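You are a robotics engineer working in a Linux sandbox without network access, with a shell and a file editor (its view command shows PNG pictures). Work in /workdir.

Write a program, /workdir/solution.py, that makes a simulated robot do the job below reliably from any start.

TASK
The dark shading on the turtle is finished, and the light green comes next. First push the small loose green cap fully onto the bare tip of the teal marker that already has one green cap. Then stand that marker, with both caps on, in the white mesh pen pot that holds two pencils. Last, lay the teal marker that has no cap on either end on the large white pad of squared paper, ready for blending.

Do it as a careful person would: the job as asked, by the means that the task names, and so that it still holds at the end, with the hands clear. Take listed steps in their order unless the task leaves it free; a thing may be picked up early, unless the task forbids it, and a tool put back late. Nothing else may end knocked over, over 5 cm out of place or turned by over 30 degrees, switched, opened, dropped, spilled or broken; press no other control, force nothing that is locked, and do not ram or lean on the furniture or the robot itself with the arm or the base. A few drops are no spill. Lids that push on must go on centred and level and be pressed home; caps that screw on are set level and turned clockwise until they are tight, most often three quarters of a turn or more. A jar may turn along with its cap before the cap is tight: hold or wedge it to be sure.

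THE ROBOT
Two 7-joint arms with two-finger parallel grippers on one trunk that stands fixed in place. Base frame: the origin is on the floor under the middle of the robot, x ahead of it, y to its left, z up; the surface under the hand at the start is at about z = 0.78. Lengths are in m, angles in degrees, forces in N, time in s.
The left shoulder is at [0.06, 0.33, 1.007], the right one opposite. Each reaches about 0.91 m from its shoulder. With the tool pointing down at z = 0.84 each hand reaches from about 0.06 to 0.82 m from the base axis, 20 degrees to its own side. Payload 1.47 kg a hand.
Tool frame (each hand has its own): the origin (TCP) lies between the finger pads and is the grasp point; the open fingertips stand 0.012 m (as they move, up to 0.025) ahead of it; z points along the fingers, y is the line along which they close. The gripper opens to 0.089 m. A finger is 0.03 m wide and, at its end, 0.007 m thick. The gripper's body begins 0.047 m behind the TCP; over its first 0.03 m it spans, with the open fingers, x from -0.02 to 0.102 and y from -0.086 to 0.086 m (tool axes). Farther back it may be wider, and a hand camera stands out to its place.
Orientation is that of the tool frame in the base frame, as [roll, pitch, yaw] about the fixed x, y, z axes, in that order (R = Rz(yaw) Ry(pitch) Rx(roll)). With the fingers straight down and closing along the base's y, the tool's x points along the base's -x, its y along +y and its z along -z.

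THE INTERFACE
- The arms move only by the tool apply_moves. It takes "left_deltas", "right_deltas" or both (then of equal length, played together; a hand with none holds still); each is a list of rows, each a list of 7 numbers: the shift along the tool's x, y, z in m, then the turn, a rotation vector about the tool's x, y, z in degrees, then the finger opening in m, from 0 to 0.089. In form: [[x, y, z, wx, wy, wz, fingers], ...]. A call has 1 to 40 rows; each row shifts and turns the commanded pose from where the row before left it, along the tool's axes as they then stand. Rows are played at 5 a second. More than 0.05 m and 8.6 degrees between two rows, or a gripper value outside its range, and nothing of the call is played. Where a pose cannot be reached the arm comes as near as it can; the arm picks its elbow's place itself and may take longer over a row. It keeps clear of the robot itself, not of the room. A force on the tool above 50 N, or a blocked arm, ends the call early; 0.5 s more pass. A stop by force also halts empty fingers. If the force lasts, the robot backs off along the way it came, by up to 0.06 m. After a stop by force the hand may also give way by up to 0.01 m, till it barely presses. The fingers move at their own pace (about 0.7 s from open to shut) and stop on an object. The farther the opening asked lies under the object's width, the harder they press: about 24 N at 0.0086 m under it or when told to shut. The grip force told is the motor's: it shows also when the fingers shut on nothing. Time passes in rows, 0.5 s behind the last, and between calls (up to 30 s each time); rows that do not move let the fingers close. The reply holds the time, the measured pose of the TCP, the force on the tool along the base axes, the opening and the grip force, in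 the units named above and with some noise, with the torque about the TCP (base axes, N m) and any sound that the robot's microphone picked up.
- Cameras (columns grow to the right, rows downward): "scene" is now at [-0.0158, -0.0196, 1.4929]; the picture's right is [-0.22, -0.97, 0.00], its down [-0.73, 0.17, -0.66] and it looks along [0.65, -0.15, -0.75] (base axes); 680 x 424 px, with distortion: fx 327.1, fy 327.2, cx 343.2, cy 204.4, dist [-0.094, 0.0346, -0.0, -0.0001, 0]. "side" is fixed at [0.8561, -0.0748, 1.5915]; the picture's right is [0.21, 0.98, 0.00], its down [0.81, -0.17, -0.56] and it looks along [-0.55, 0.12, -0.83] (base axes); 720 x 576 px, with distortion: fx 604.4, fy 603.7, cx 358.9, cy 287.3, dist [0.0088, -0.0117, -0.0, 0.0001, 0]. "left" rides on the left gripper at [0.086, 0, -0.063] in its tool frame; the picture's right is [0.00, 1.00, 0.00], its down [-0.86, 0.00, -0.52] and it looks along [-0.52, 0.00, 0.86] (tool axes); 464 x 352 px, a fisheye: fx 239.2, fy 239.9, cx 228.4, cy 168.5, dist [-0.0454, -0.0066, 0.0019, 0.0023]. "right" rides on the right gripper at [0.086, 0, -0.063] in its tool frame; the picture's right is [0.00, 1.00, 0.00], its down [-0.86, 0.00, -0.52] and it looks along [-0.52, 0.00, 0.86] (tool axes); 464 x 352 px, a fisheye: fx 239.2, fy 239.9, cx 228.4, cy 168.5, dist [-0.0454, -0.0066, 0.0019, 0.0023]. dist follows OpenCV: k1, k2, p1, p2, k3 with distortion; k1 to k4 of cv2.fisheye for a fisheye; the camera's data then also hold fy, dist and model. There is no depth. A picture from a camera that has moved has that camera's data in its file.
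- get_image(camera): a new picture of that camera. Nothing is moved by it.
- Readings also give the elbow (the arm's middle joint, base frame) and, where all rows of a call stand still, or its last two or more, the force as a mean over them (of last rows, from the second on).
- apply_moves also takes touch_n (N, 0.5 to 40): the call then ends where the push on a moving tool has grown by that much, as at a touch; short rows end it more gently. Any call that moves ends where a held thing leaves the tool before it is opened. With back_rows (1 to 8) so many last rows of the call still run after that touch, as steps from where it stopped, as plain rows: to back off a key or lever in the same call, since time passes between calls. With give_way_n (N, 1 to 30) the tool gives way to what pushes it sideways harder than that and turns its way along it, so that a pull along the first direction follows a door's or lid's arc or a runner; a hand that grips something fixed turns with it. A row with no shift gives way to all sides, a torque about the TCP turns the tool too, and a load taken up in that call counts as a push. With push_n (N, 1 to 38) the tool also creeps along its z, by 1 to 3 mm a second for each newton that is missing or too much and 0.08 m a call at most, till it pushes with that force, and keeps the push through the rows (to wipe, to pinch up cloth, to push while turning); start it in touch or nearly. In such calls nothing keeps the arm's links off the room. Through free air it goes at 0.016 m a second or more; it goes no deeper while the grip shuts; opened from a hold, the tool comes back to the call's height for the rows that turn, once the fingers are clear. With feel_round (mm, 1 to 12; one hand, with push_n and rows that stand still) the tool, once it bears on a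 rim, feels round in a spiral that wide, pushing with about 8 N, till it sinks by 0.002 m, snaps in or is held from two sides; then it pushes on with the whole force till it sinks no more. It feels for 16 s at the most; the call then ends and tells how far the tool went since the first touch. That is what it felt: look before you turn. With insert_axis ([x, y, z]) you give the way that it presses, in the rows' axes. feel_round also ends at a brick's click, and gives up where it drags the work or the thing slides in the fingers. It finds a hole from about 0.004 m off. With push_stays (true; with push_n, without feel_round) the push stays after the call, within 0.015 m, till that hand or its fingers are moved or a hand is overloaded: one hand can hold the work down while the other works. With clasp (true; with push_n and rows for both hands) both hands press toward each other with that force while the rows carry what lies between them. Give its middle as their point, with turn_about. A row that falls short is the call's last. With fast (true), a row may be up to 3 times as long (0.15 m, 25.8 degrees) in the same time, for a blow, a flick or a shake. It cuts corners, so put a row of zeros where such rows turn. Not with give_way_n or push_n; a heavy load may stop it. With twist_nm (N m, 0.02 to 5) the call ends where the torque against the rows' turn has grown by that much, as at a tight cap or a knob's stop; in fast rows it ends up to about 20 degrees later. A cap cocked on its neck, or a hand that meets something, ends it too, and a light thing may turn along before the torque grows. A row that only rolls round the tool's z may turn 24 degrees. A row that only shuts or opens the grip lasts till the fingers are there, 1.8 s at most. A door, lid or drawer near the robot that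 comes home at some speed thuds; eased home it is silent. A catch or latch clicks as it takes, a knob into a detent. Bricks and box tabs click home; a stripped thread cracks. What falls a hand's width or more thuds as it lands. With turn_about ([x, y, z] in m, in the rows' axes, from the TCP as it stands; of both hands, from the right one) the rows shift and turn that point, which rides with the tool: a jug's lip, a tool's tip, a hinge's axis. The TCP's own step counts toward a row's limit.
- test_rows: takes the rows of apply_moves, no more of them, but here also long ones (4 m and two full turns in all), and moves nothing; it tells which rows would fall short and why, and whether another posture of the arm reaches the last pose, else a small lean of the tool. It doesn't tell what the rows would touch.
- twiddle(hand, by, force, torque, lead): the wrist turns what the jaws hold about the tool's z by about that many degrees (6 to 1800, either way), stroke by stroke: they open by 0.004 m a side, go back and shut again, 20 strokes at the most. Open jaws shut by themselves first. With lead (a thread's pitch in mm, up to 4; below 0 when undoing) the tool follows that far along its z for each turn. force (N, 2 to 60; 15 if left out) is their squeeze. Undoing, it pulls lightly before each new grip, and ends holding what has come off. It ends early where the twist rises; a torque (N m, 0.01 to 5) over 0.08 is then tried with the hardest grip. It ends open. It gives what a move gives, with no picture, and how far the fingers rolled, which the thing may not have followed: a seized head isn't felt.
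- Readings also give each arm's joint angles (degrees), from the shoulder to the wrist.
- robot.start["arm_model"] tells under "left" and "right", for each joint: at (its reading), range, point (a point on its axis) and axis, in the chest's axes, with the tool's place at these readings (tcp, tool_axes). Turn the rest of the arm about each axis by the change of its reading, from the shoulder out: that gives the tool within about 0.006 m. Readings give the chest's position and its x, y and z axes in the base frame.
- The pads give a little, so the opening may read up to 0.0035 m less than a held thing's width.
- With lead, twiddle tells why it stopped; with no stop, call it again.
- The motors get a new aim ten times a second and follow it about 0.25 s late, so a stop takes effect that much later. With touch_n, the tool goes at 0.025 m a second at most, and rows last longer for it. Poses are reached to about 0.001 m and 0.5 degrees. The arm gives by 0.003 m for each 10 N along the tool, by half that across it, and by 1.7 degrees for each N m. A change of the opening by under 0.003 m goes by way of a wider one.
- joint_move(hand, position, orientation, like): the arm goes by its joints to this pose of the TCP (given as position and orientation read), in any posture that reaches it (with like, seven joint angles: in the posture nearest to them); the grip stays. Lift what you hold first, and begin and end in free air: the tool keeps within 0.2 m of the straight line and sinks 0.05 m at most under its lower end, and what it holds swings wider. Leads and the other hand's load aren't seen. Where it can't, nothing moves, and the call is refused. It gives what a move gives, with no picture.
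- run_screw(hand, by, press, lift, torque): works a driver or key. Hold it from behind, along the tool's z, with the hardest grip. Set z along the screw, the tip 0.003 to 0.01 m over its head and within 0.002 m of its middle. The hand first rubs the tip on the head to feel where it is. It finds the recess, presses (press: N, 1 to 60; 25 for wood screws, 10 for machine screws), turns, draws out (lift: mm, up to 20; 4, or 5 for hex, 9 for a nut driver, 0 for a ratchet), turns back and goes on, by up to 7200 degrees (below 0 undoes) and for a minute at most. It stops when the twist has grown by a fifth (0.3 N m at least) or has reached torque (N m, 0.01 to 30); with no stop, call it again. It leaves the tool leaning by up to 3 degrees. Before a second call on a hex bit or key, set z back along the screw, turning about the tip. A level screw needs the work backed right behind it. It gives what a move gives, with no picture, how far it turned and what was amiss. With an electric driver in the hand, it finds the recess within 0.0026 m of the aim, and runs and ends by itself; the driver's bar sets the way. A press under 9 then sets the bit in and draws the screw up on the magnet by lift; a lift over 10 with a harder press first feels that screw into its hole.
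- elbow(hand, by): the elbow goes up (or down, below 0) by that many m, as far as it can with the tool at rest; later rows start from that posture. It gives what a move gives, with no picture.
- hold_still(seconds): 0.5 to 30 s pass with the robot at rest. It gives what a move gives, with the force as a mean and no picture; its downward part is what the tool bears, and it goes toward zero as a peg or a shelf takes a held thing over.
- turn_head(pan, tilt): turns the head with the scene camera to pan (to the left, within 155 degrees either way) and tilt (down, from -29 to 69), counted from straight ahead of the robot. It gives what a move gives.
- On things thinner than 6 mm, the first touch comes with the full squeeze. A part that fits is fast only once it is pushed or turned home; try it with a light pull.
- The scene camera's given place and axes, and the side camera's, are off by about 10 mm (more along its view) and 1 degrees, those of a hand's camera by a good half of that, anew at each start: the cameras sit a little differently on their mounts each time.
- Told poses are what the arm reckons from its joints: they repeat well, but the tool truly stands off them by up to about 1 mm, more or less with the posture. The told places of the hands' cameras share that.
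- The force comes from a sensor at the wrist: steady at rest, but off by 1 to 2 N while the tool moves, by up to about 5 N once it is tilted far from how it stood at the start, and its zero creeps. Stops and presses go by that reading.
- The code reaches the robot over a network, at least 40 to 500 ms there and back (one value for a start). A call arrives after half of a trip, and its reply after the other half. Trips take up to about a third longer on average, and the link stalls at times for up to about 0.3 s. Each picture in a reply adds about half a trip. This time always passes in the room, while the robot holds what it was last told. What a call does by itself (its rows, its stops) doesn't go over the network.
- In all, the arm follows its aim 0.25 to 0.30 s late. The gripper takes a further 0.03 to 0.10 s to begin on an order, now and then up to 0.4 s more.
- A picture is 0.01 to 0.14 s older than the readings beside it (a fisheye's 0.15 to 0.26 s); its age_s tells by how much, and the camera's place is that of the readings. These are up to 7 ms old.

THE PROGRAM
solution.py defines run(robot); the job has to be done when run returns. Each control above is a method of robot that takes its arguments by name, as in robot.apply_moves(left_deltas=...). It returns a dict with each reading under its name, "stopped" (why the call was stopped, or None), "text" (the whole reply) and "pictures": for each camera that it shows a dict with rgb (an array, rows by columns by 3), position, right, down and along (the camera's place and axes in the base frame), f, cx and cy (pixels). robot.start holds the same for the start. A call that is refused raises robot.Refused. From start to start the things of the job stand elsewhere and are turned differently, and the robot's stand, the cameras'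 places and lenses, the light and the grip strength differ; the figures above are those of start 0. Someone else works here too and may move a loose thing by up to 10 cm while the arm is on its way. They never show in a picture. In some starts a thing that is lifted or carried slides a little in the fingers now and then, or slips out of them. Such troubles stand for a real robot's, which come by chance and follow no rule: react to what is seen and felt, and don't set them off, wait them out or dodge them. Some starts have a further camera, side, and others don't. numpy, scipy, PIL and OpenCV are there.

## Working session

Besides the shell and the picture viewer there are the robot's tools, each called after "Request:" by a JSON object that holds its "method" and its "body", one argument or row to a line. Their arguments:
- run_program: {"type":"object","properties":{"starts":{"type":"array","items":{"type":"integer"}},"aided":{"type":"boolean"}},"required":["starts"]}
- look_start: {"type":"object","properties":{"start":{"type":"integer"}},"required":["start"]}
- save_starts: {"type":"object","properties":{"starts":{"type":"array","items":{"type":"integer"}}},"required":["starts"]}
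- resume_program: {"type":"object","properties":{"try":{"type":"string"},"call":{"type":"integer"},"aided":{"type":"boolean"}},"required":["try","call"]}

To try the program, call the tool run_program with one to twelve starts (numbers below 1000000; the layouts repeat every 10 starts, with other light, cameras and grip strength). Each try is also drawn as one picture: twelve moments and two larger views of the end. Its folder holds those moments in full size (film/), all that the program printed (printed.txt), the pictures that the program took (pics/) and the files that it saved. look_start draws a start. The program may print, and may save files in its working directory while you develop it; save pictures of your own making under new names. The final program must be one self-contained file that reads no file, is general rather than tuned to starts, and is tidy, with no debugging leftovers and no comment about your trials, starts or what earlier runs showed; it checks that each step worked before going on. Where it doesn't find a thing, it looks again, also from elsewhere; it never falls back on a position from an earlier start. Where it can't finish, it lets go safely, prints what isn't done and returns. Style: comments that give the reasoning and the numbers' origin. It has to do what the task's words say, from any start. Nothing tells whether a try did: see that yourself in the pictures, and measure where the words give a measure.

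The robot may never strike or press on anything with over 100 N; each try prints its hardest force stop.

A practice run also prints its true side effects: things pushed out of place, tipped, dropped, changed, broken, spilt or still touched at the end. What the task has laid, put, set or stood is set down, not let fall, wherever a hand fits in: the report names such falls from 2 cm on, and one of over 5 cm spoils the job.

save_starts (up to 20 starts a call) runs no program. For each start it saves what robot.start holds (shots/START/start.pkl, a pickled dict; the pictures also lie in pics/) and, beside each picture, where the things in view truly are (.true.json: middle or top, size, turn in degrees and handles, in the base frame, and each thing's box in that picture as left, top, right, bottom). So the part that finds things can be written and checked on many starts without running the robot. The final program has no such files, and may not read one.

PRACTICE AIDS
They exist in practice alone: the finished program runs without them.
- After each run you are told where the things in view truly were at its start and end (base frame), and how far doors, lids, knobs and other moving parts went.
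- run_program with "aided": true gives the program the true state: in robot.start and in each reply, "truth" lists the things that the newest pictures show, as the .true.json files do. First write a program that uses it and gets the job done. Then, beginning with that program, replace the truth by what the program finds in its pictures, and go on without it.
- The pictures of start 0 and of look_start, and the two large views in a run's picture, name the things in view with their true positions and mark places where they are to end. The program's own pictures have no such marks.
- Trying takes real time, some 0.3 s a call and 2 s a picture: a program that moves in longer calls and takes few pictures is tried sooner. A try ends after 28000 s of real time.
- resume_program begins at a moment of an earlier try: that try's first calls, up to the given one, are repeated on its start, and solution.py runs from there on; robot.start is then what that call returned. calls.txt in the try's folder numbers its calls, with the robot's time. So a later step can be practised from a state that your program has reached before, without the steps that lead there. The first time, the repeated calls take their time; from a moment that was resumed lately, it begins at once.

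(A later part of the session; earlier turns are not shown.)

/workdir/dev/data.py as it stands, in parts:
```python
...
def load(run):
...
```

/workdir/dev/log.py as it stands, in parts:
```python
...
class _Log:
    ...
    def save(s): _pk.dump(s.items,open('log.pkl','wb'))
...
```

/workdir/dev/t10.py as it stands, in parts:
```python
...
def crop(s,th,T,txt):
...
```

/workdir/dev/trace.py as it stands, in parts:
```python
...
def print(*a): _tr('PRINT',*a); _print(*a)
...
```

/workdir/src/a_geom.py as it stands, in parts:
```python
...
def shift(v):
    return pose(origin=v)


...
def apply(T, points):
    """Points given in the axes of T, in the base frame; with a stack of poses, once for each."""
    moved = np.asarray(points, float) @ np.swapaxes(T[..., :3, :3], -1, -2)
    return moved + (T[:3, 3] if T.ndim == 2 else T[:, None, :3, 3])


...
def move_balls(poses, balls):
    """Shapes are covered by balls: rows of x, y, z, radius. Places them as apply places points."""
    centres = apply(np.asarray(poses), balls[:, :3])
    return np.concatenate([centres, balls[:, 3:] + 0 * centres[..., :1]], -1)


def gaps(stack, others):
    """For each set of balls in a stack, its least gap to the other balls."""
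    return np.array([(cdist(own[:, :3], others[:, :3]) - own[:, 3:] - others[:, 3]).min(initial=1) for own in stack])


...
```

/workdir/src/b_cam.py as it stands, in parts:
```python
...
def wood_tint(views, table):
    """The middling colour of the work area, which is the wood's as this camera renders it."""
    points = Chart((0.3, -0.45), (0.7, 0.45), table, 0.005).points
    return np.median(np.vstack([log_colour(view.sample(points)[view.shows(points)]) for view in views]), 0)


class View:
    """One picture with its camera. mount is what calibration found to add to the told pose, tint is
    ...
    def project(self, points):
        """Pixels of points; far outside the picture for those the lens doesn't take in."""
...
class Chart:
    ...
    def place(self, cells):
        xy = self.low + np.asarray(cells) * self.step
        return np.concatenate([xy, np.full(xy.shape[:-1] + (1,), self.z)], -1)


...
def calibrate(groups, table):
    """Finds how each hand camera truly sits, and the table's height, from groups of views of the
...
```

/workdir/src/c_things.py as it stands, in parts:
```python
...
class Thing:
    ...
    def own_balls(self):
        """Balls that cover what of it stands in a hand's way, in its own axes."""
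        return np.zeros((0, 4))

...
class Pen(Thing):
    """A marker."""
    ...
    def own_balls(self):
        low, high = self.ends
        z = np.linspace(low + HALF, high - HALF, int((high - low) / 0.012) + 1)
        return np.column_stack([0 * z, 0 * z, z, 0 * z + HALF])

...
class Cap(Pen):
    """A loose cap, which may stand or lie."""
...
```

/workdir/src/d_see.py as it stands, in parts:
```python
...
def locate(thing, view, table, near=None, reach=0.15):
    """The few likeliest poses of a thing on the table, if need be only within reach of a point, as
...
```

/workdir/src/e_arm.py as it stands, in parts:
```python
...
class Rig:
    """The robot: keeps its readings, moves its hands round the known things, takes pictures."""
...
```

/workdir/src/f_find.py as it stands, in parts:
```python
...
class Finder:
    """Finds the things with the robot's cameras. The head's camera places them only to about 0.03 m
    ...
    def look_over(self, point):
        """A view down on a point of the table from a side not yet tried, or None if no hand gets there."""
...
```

View /tmp/m.png

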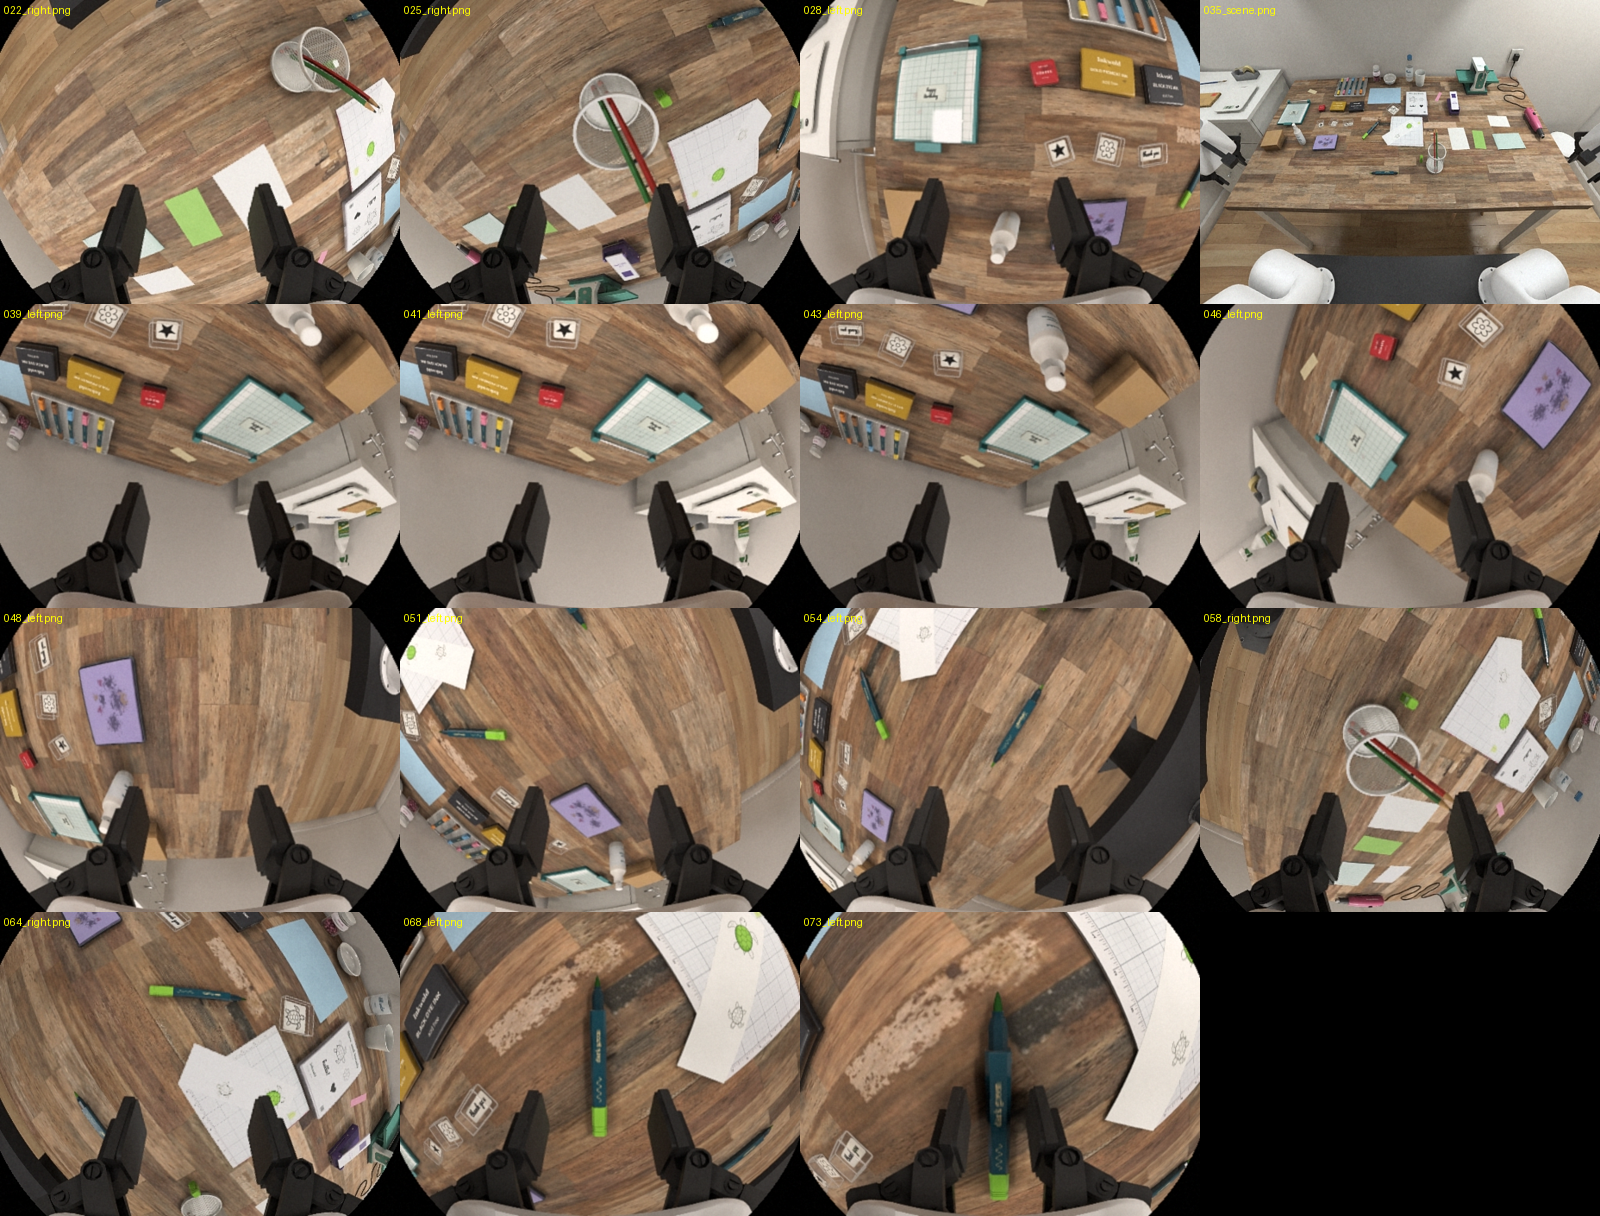

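```bash
cd /workdir && cat dev/replay.py | head -60; cat runs/024_start208/pics/028_left.json | head -40; ls dev; ls runs | wc -l; du -sh runs
```

```text
"""Offline replay of a logged run with the version that made it; records every view with context.
usage: replay.py VERSION RUN...   -> dev/rec/RUN.pkl"""
import sys,pickle,importlib.util,os,copy,numpy as np
ver=sys.argv[1]
spec=importlib.util.spec_from_file_location('solution',f'/workdir/dev/sol_{ver}.py'); S=importlib.util.module_from_spec(spec); sys.modules['solution']=S; spec.loader.exec_module(S)
class End(BaseException): pass
class Fake:
    class Refused(Exception): pass
    def __init__(s,L): s.L=L; s.i=0; s.start=L[0][2]
    def __getattr__(s,n):
        def g(**kw):
            s.i+=1
            if s.i>=len(s.L) or s.L[s.i][0]!=n: raise End()
            return s.L[s.i][2]
        return g
os.makedirs('/workdir/dev/rec',exist_ok=True)
S._print=lambda *a:None
look=S.Rig.look
for run in sys.argv[2:]:
    L=pickle.load(open(f'/workdir/runs/{run}/log.pkl','rb')); F=Fake(L); S._L=S._Log(F); rec=[]
    def look2(s,hand,loads=False):
        v=look(s,hand,loads)
        if hand.tint is not None:
            rec.append(dict(i=F.i,hand=hand.name,pic=L[F.i][2]['pictures'][hand.name],mount=hand.mount,tint=hand.tint,screens=v.screens,loads=loads,table=s.table,truth=L[F.i][2].get('truth'),true=dict(S._L.true),known=dict(S._L.known),
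              hands={h.name:dict(pose=h.pose,joints=h.joints,load=h.load and S._key(h.load),hold=h.hold,parts=h.load and h.load.parts) for h in s.hands},caller=sys._getframe(1).f_code.co_name,
              things={S._key(t):t.pose for t in s.things}))
        return v
    S.Rig.look=look2
    try: S._run(S._L)
    except End: pass
    print(run,F.i,len(L),len(rec)); pickle.dump(rec,open(f'/workdir/dev/rec/{run}.pkl','wb'))
{"position": [0.7657, 0.5465, 1.0943], "right": [0.0428, -0.9849, -0.1679], "down": [-0.9979, -0.0504, 0.0413], "along": [-0.0491, 0.1658, -0.9849], "f": 239.2, "cx": 228.4, "cy": 168.5, "fy": 239.9, "dist": [-0.0454, -0.0066, 0.0019, 0.0023], "model": "fisheye", "age_s": 0.23}base.py
brief.sh
build.sh
caps.pkl
crop.py
data.py
e1.py
e2.py
e3.py
e4.py
e5.py
ed.py
exp1.py
f1.py
f2.py
f_job_old.py
faults.py
inhand.py
log.pkl
log.py
mont.py
mounts0.pkl
pics.py
rec
recs.py
replay.py
show.py
sol_014.py
sol_015.py
sol_016.py
sol_017.py
sol_018.py
sol_019.py
sol_020.py
sol_021.py
sol_022.py
sol_023.py
sol_024.py
src_old
t1.py
t10.py
t11.py
t12.py
t13.py
t14.py
t15.py
t16.py
t17.py
t18.py
t19.py
t2.py
t20.py
t21.py
t3.py
t30.py
t31.py
t32.py
t33.py
t34.py
t35.py
t36.py
t4.py
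t40.py
t41.py
t42.py
t43.py
t44.py
t45.py
t5.py
t6.py
t7.py
t8.py
t9.py
trace.py
trace.txt
truth.py
91
3.3G	runs
```

```bash
cd /workdir && cat > dev/t50.py <<'E'
"""False-positive margins: for every hand picture of a run, the best scores of each pen away from its true place."""
import sys,glob,json,os,numpy as np
from PIL import Image
sys.path.insert(0,'/workdir'); import solution as S
def pic(f):
    j=json.load(open(f[:-4]+'.json')); j['rgb']=np.array(Image.open(f).convert('RGB')); return j
run=sys.argv[1]; lo,hi=int(sys.argv[2]),int(sys.argv[3])
fs=sorted(glob.glob(f'/workdir/runs/{run}/pics/*.png'))
groups=[[S.View(pic(f)) for f in fs if f.endswith(h+'.png') and not os.path.basename(f).startswith('000')][:4] for h in('left','right')]
mounts,table,agreed=S.calibrate(groups,0.78); print(table,agreed)
tints=[S.wood_tint(g,table) for g in groups]
pens=[S.Pen('marker',S.FINE_CAP+S.BARREL+S.BRUSH_END),S.Pen('bare',S.FINE_END+S.BARREL+S.BRUSH_END),S.Cap('cap')]
for f in fs:
    b=os.path.basename(f)
    if not lo<=int(b[:3])<=hi or 'side' in b: continue
    if 'scene' in b:
        v=S.View(pic(f)); v.tint=S.wood_tint([v],table)
    else:
        k=int('right' in b); v=S.View(pic(f),mounts[k],tints[k])
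    for p in pens:
        r=S.locate(p,v,table)
        print(b,p.name,' '.join(f'{s:.2f}@({S.apply(T,p.middle)[0]:.2f},{S.apply(T,p.middle)[1]:.2f})' for s,_,T in r))
E
python dev/t50.py 024_start208 7 54
```

```text
0.7800218841914129 [845 758]
007_scene.png marker 0.35@(0.69,0.17) 0.28@(0.81,0.60) 0.26@(0.77,0.60) 0.25@(0.78,0.60) 0.22@(0.85,0.60) 0.22@(0.85,0.60)
007_scene.png bare 0.55@(0.82,0.60) 0.52@(0.79,0.60) 0.51@(0.79,0.60) 0.50@(0.84,0.60) 0.39@(0.45,0.08) 0.38@(0.45,0.08)
007_scene.png cap 0.90@(0.51,-0.10) 0.90@(0.51,-0.10) 0.89@(0.51,-0.10) 0.87@(0.64,0.20) 0.50@(0.70,-0.04) 0.49@(0.71,-0.05)
009_left.png marker 0.60@(0.71,0.19) 0.19@(0.71,0.19)
009_left.png bare 0.33@(0.70,0.19) 0.30@(0.70,0.19) 0.29@(0.72,0.18) 0.28@(0.72,0.18)
009_left.png cap 0.75@(0.66,0.22) 0.57@(0.65,0.23) 0.39@(0.72,-0.02) 0.36@(0.73,-0.03) 0.35@(0.73,-0.02) 0.29@(0.72,-0.02)
011_right.png marker 
011_right.png bare 
011_right.png cap 0.47@(0.72,-0.03) 0.47@(0.72,-0.03) 0.40@(0.72,-0.03) 0.39@(0.69,-0.01) 0.33@(0.67,-0.39) 0.30@(0.67,-0.43)
014_left.png marker 0.54@(0.46,0.08) 0.53@(0.46,0.10) 0.51@(0.46,0.07) 0.46@(0.47,0.04) 0.33@(0.46,0.10)
014_left.png bare 0.85@(0.46,0.10) 0.85@(0.46,0.10) 0.59@(0.46,0.07) 0.56@(0.46,0.07) 0.29@(0.46,0.13) 0.28@(0.46,0.13)
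014_left.png cap 0.60@(0.66,0.23) 0.59@(0.66,0.23) 0.55@(0.66,0.22) 0.28@(0.65,0.22)
015_right.png marker 
015_right.png bare 
015_right.png cap 0.47@(0.50,-0.15) 0.42@(0.57,-0.16) 0.41@(0.52,-0.16) 0.40@(0.68,-0.40) 0.39@(0.52,-0.16) 0.38@(0.59,-0.40)
017_left.png marker 0.78@(0.71,0.19) 0.44@(0.74,0.18) 0.44@(0.74,0.18) 0.34@(0.70,0.19)
017_left.png bare 0.38@(0.73,0.18) 0.38@(0.73,0.18) 0.37@(0.70,0.19) 0.37@(0.70,0.19) 0.35@(0.73,0.18) 0.35@(0.73,0.18)
017_left.png cap 0.72@(0.66,0.22) 0.72@(0.66,0.22) 0.35@(0.65,0.22) 0.34@(0.67,0.22) 0.18@(0.65,0.24)
018_right.png marker 
018_right.png bare 
018_right.png cap 0.40@(0.59,-0.40) 0.39@(0.59,-0.39) 0.39@(0.68,-0.41) 0.29@(0.60,-0.42) 0.27@(0.49,-0.14) 0.26@(0.60,-0.38)
021_left.png marker 0.67@(0.71,0.19) 0.25@(0.46,0.10) 0.24@(0.71,0.19) 0.24@(0.46,0.13)
021_left.png bare 0.53@(0.46,0.10) 0.49@(0.46,0.10) 0.37@(0.70,0.19) 0.34@(0.70,0.19) 0.29@(0.72,0.18) 0.28@(0.72,0.18)
021_left.png cap 0.91@(0.52,-0.08) 0.84@(0.52,-0.08) 0.69@(0.66,0.22) 0.68@(0.65,0.23) 0.49@(0.72,-0.02) 0.44@(0.71,-0.01)
022_right.png marker 
022_right.png bare 
022_right.png cap 0.57@(0.72,-0.02) 0.57@(0.72,-0.02) 0.53@(0.73,-0.02) 0.38@(0.59,-0.05) 0.37@(0.52,-0.11) 0.33@(0.55,-0.08)
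025_right.png marker 0.59@(0.46,0.11) 0.58@(0.69,0.22) 0.48@(0.71,0.19) 0.40@(0.46,0.10) 0.23@(0.71,0.19) 0.22@(0.46,0.08)
025_right.png bare 0.61@(0.69,0.22) 0.59@(0.46,0.10) 0.59@(0.69,0.22) 0.58@(0.46,0.10) 0.53@(0.70,0.20) 0.51@(0.70,0.20)
025_right.png cap 0.96@(0.52,-0.08) 0.63@(0.72,-0.02) 0.55@(0.53,-0.08) 0.51@(0.72,-0.02) 0.45@(0.68,-0.17) 0.45@(0.68,-0.17)
028_left.png marker 
028_left.png bare 
028_left.png cap 0.82@(0.66,0.22) 0.81@(0.66,0.22) 0.57@(0.67,0.22) 0.57@(0.67,0.22) 0.57@(0.67,0.22) 0.55@(0.67,0.21)
035_scene.png marker 0.34@(0.69,0.17) 0.28@(0.80,0.60) 0.26@(0.77,0.60) 0.25@(0.78,0.60) 0.22@(0.85,0.60) 0.22@(0.85,0.60)
035_scene.png bare 0.53@(0.84,0.60) 0.52@(0.84,0.60) 0.51@(0.79,0.60) 0.51@(0.80,0.60) 0.42@(0.45,0.08) 0.41@(0.45,0.08)
035_scene.png cap 0.93@(0.51,-0.10) 0.93@(0.51,-0.10) 0.91@(0.51,-0.10) 0.86@(0.64,0.20) 0.51@(0.70,-0.04) 0.50@(0.71,-0.05)
039_left.png marker 
039_left.png bare 
039_left.png cap 
041_left.png marker 
041_left.png bare 
041_left.png cap 
043_left.png marker 
043_left.png bare 
043_left.png cap 
046_left.png marker 
046_left.png bare 
046_left.png cap 
048_left.png marker 
048_left.png bare 
048_left.png cap 
051_left.png marker 0.58@(0.71,0.19) 0.20@(0.71,0.19)
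051_left.png bare 0.31@(0.70,0.19) 0.29@(0.70,0.19) 0.19@(0.73,0.17) 0.19@(0.73,0.17)
051_left.png cap 0.67@(0.66,0.23) 0.67@(0.66,0.22) 0.66@(0.66,0.22) 0.32@(0.66,0.22) 0.21@(0.46,0.17)
054_left.png marker 0.52@(0.71,0.19) 0.33@(0.46,0.11) 0.31@(0.46,0.09) 0.23@(0.71,0.19) 0.22@(0.46,0.08) 0.20@(0.46,0.13)
054_left.png bare 0.76@(0.46,0.10) 0.75@(0.46,0.10) 0.33@(0.70,0.19) 0.31@(0.70,0.19) 0.31@(0.46,0.12) 0.30@(0.46,0.12)
054_left.png cap 0.72@(0.66,0.22) 0.72@(0.66,0.22) 0.69@(0.66,0.22) 0.19@(0.65,0.23)
```

```bash
cd /workdir && ls shots | head -30 | tr '\n' ' '; python - <<'E'
import json,glob
seen={}
for f in sorted(glob.glob('shots/*/pics/*.true.json')+glob.glob('shots/*/*.true.json')):
    st=f.split('/')[1]
    j=json.load(open(f))
    items=j if isinstance(j,list) else j.get('things',j)
    for t in items:
        if not isinstance(t,dict): continue
        m=t.get('middle'); s=t.get('size')
        if m and s and m[2]+s[2]/2>0.83: seen.setdefault(t['name'],set()).add((round(m[0],2),round(m[1],2),round(m[2]+s[2]/2,3),tuple(s)))
for k,v in seen.items():
    if 'pencil' in k or 'pen pot' in k: continue
    print(k,sorted(v)[:2])
E
```

```text
0 1 10 11 12 13 14 15 16 17 18 19 2 3 4 5 6 7 8 9 
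```

```bash
cd /workdir && f=$(ls shots/0/pics/*scene*.true.json); head -c 900 $f; echo; python - <<'E'
import json,glob
seen={}
for f in sorted(glob.glob('shots/*/pics/*.true.json')):
    j=json.load(open(f))
    def walk(o):
        if isinstance(o,dict):
            if 'middle' in o or 'top' in o: yield o
            else:
                for k,v in o.items():
                    for t in walk(v): yield dict(t,name=t.get('name',k))
        elif isinstance(o,list):
            for v in o: yield from walk(v)
    for t in walk(j):
        m=t.get('middle'); s=t.get('size')
        if m and s: seen.setdefault(t.get('name') or t.get('thing'),set()).add((round(m[0],2),round(m[1],2),round(m[2],3),tuple(s)))
for k,v in seen.items():
    if sorted(v)[0][2]>0.795: print(k,sorted(v)[0])
E
```

```text
{"time_s": 0.0, "things": [{"name": "dark green marker", "centre": [0.622, 0.178, 0.786], "size": [0.013, 0.013, 0.118], "yaw": -126.0, "tilt": 90, "foot_top_z": [0.78, 0.793], "box": [205, 204, 232, 235]}, {"name": "pen pot", "top": [0.315, -0.197, 0.784], "size": [0.055, 0.055], "yaw": -129.0}, {"name": "light green marker", "centre": [0.36, 0.115, 0.786], "size": [0.013, 0.013, 0.118], "yaw": 0.0, "tilt": 90, "foot_top_z": [0.78, 0.793], "box": [221, 291, 272, 306]}, {"name": "grid paper pad", "centre": [0.543, -0.082, 0.782], "size": [0.188, 0.189, 0.004], "yaw": 90.0, "tilt": 0, "foot_top_z": [0.78, 0.784], "box": [279, 195, 359, 261]}, {"name": "pencil", "centre": [0.308, -0.213, 0.857], "size": [0.172, 0.008, 0.008], "yaw": -129.0, "tilt": 56, "foot_top_z": [0.783, 0.93], "box": [370, 267, 423, 285]}, {"name": "pencil", "centre": [0.3, -0.207, 0.857], "size": [0.172, 0.008, 0.008]
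```

```bash
cd /workdir && python - <<'E'
import json,glob
seen={}
for f in sorted(glob.glob('shots/*/pics/*.true.json')):
    for t in json.load(open(f))['things']:
        if 'centre' in t and 'foot_top_z' in t: seen.setdefault(t['name'],set()).add((round(t['centre'][0],2),round(t['centre'][1],2),t['foot_top_z'][1],tuple(t['size'])))
for k,v in seen.items():
    if sorted(v)[0][2]>0.80: print(k,sorted(v)[0])
E
```

```text
pencil (0.27, -0.13, 0.93, (0.172, 0.008, 0.008))
pen pot (0.29, -0.12, 0.878, (0.08, 0.08, 0.098))
dark green brush tip cap (0.42, -0.08, 0.815, (0.014, 0.013, 0.035))
stamp cleaner spray (0.58, 0.62, 0.88, (0.034, 0.034, 0.1))
gift box lid (0.57, 0.79, 0.824, (0.093, 0.093, 0.016))
gift box (0.57, 0.79, 0.82, (0.085, 0.085, 0.04))
square punch (0.76, -0.3, 0.826, (0.056, 0.11, 0.046))
```

View /workdir/runs/024_start200/film.png

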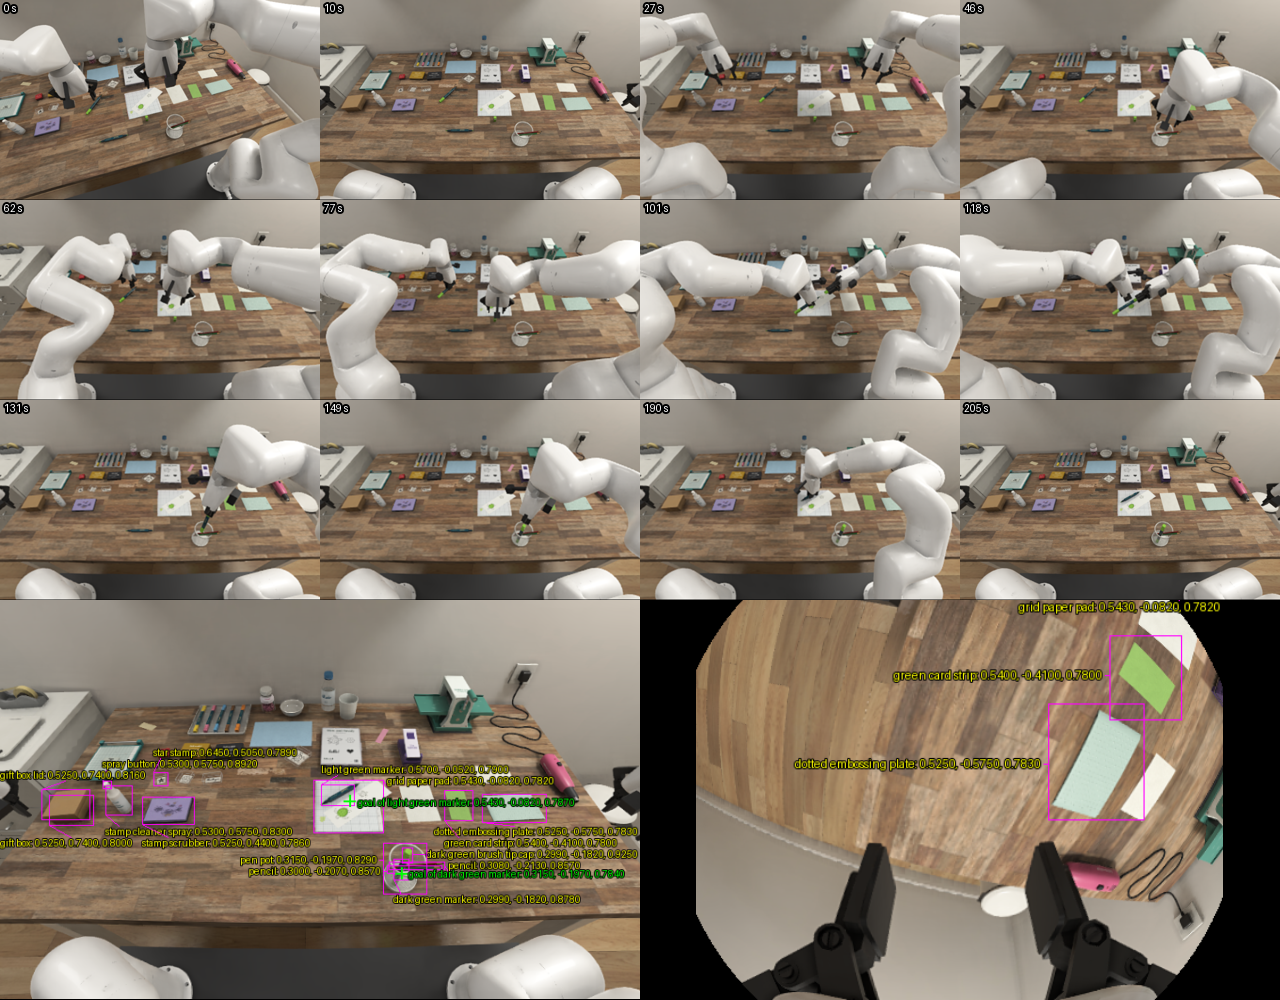

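```bash
cd /workdir && ls runs/024_start200/pics/*.png | head -16 | xargs -n1 basename | tr '\n' ' '; python - <<'E'
import sys,glob,json,os,numpy as np
from PIL import Image, ImageDraw
sys.path.insert(0,'/workdir'); import solution as S
def pic(f):
    j=json.load(open(f[:-4]+'.json')); j['rgb']=np.array(Image.open(f).convert('RGB')); return j
fs=[f for f in sorted(glob.glob('runs/024_start200/pics/*.png')) if 'scene' in f or 'right' in f]
out=[]
for f in fs:
    v=S.View(pic(f)); p=v.project(np.array([[0.9,-0.55,0.88]]))[0]
    if 20<p[0]<v.rgb.shape[1]-20 and 20<p[1]<v.rgb.shape[0]-20:
        im=Image.open(f).convert('RGB'); x0,y0=int(p[0])-60,int(p[1])-60
        c=im.crop((x0,y0,x0+120,y0+120)).resize((360,360),Image.BICUBIC)
        ImageDraw.Draw(c).text((3,3),f'{os.path.basename(f)} {x0},{y0}',fill='yellow'); out.append(c)
out=out[:8]
o=Image.new('RGB',(360*4,720))
for i,c in enumerate(out): o.paste(c,((i%4)*360,(i//4)*360))
o.save('/tmp/m.png')
E
```

```text
000_left.png 000_right.png 000_scene.png 000_side.png 005_scene.png 008_left.png 009_right.png 011_left.png 013_right.png 015_left.png 016_right.png 019_left.png 020_right.png 023_right.png 025_left.png 030_right.png 
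```

View /tmp/m.png

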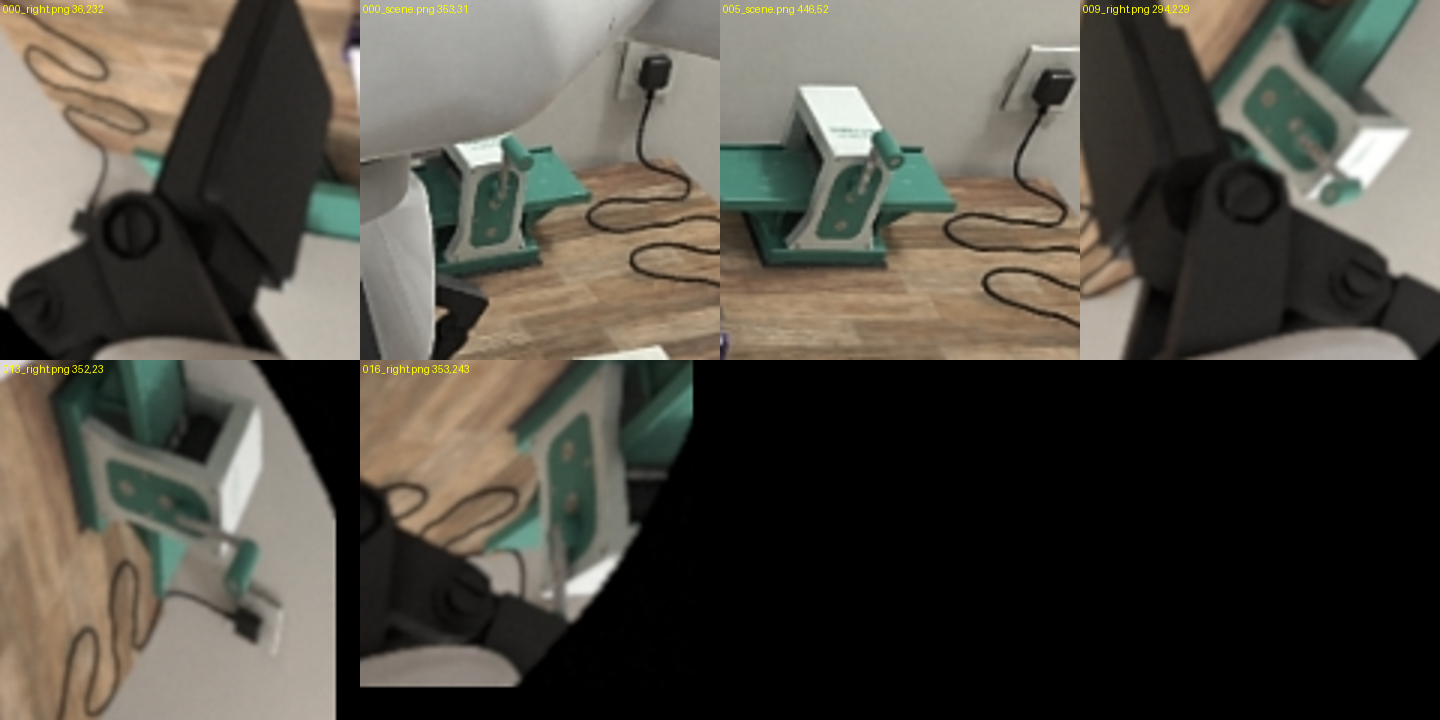

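```bash
cd /workdir && python - <<'E'
import sys,json,numpy as np
from PIL import Image
from scipy.optimize import least_squares
sys.path.insert(0,'/workdir'); import solution as S
def pic(f):
    j=json.load(open(f[:-4]+'.json')); j['rgb']=np.array(Image.open(f).convert('RGB')); return j
obs={'005_scene':(504.3,105.3),'009_right':(377.3,294),'013_right':(431.3,97.3)}
V={k:S.View(pic(f'runs/024_start200/pics/{k}.png')) for k in obs}
r=least_squares(lambda p:np.concatenate([V[k].project(p[None])[0]-obs[k] for k in obs]),[0.85,-0.5,0.93]); print(r.x,r.fun)
# how near would looks at clues along the back edge bring the hand to it?
import pickle
st=pickle.load(open('shots/0/start.pkl','rb'))
class R: start=st
rig=S.Rig(R,[]); f=S.Finder(rig)
goals=[]
rig.go=lambda h,g,*a:goals.append((h,g))
class V0: pose=np.eye(4)
def look(h):
    v=V0(); v.pose=goals[-1][1]@S.shift([0.086,0,-0.063]); return v
rig.look=look
for pt in [(0.84,-0.6),(0.84,-0.5),(0.84,-0.4),(0.75,-0.5),(0.7,-0.45),(0.7,-0.27)]:
    f.viewpoints=[]
    for _ in range(3):
        if f.look_over(np.array(pt)) is None: print(pt,'none'); break
        h,g=goals[-1]; b=S.move_balls(g,h.own_balls())
        print(pt,h.name,g[:3,3].round(3),'gap',S.gaps([b],np.array([[*r.x,0.012],[*(r.x+[0.04,0,0]),0.012]])).round(3))
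E
```

```text
[ 0.8210624  -0.48827589  0.96101337] [ 1.49372808 -0.91239574  0.21574211 -1.19936502 -0.41649469  0.07595597]
(0.84, -0.6) right [ 0.737 -0.559  0.998] gap [0.061]
(0.84, -0.6) right [ 0.716 -0.537  1.006] gap [0.07]
(0.84, -0.6) right [ 0.718 -0.576  1.006] gap [0.092]
(0.84, -0.5) right [ 0.733 -0.474  0.997] gap [0.06]
(0.84, -0.5) right [ 0.701 -0.454  1.004] gap [0.082]
(0.84, -0.5) right [ 0.713 -0.491  1.005] gap [0.063]
(0.84, -0.4) right [ 0.731 -0.389  0.995] gap [0.081]
(0.84, -0.4) right [ 0.71  -0.369  1.005] gap [0.12]
(0.84, -0.4) right [ 0.711 -0.407  1.005] gap [0.092]
(0.75, -0.5) right [ 0.697 -0.479  0.999] gap [0.073]
(0.75, -0.5) right [ 0.7   -0.489  0.995] gap [0.078]
(0.75, -0.5) right [ 0.686 -0.49   0.998] gap [0.094]
(0.7, -0.45) right [ 0.642 -0.431  0.999] gap [0.134]
(0.7, -0.45) right [ 0.649 -0.443  0.995] gap [0.128]
(0.7, -0.45) right [ 0.556 -0.416  0.999] gap [0.235]
(0.7, -0.27) right [ 0.637 -0.268  0.999] gap [0.255]
(0.7, -0.27) right [ 0.649 -0.275  0.993] gap [0.221]
(0.7, -0.27) right [ 0.637 -0.283  0.999] gap [0.218]
```

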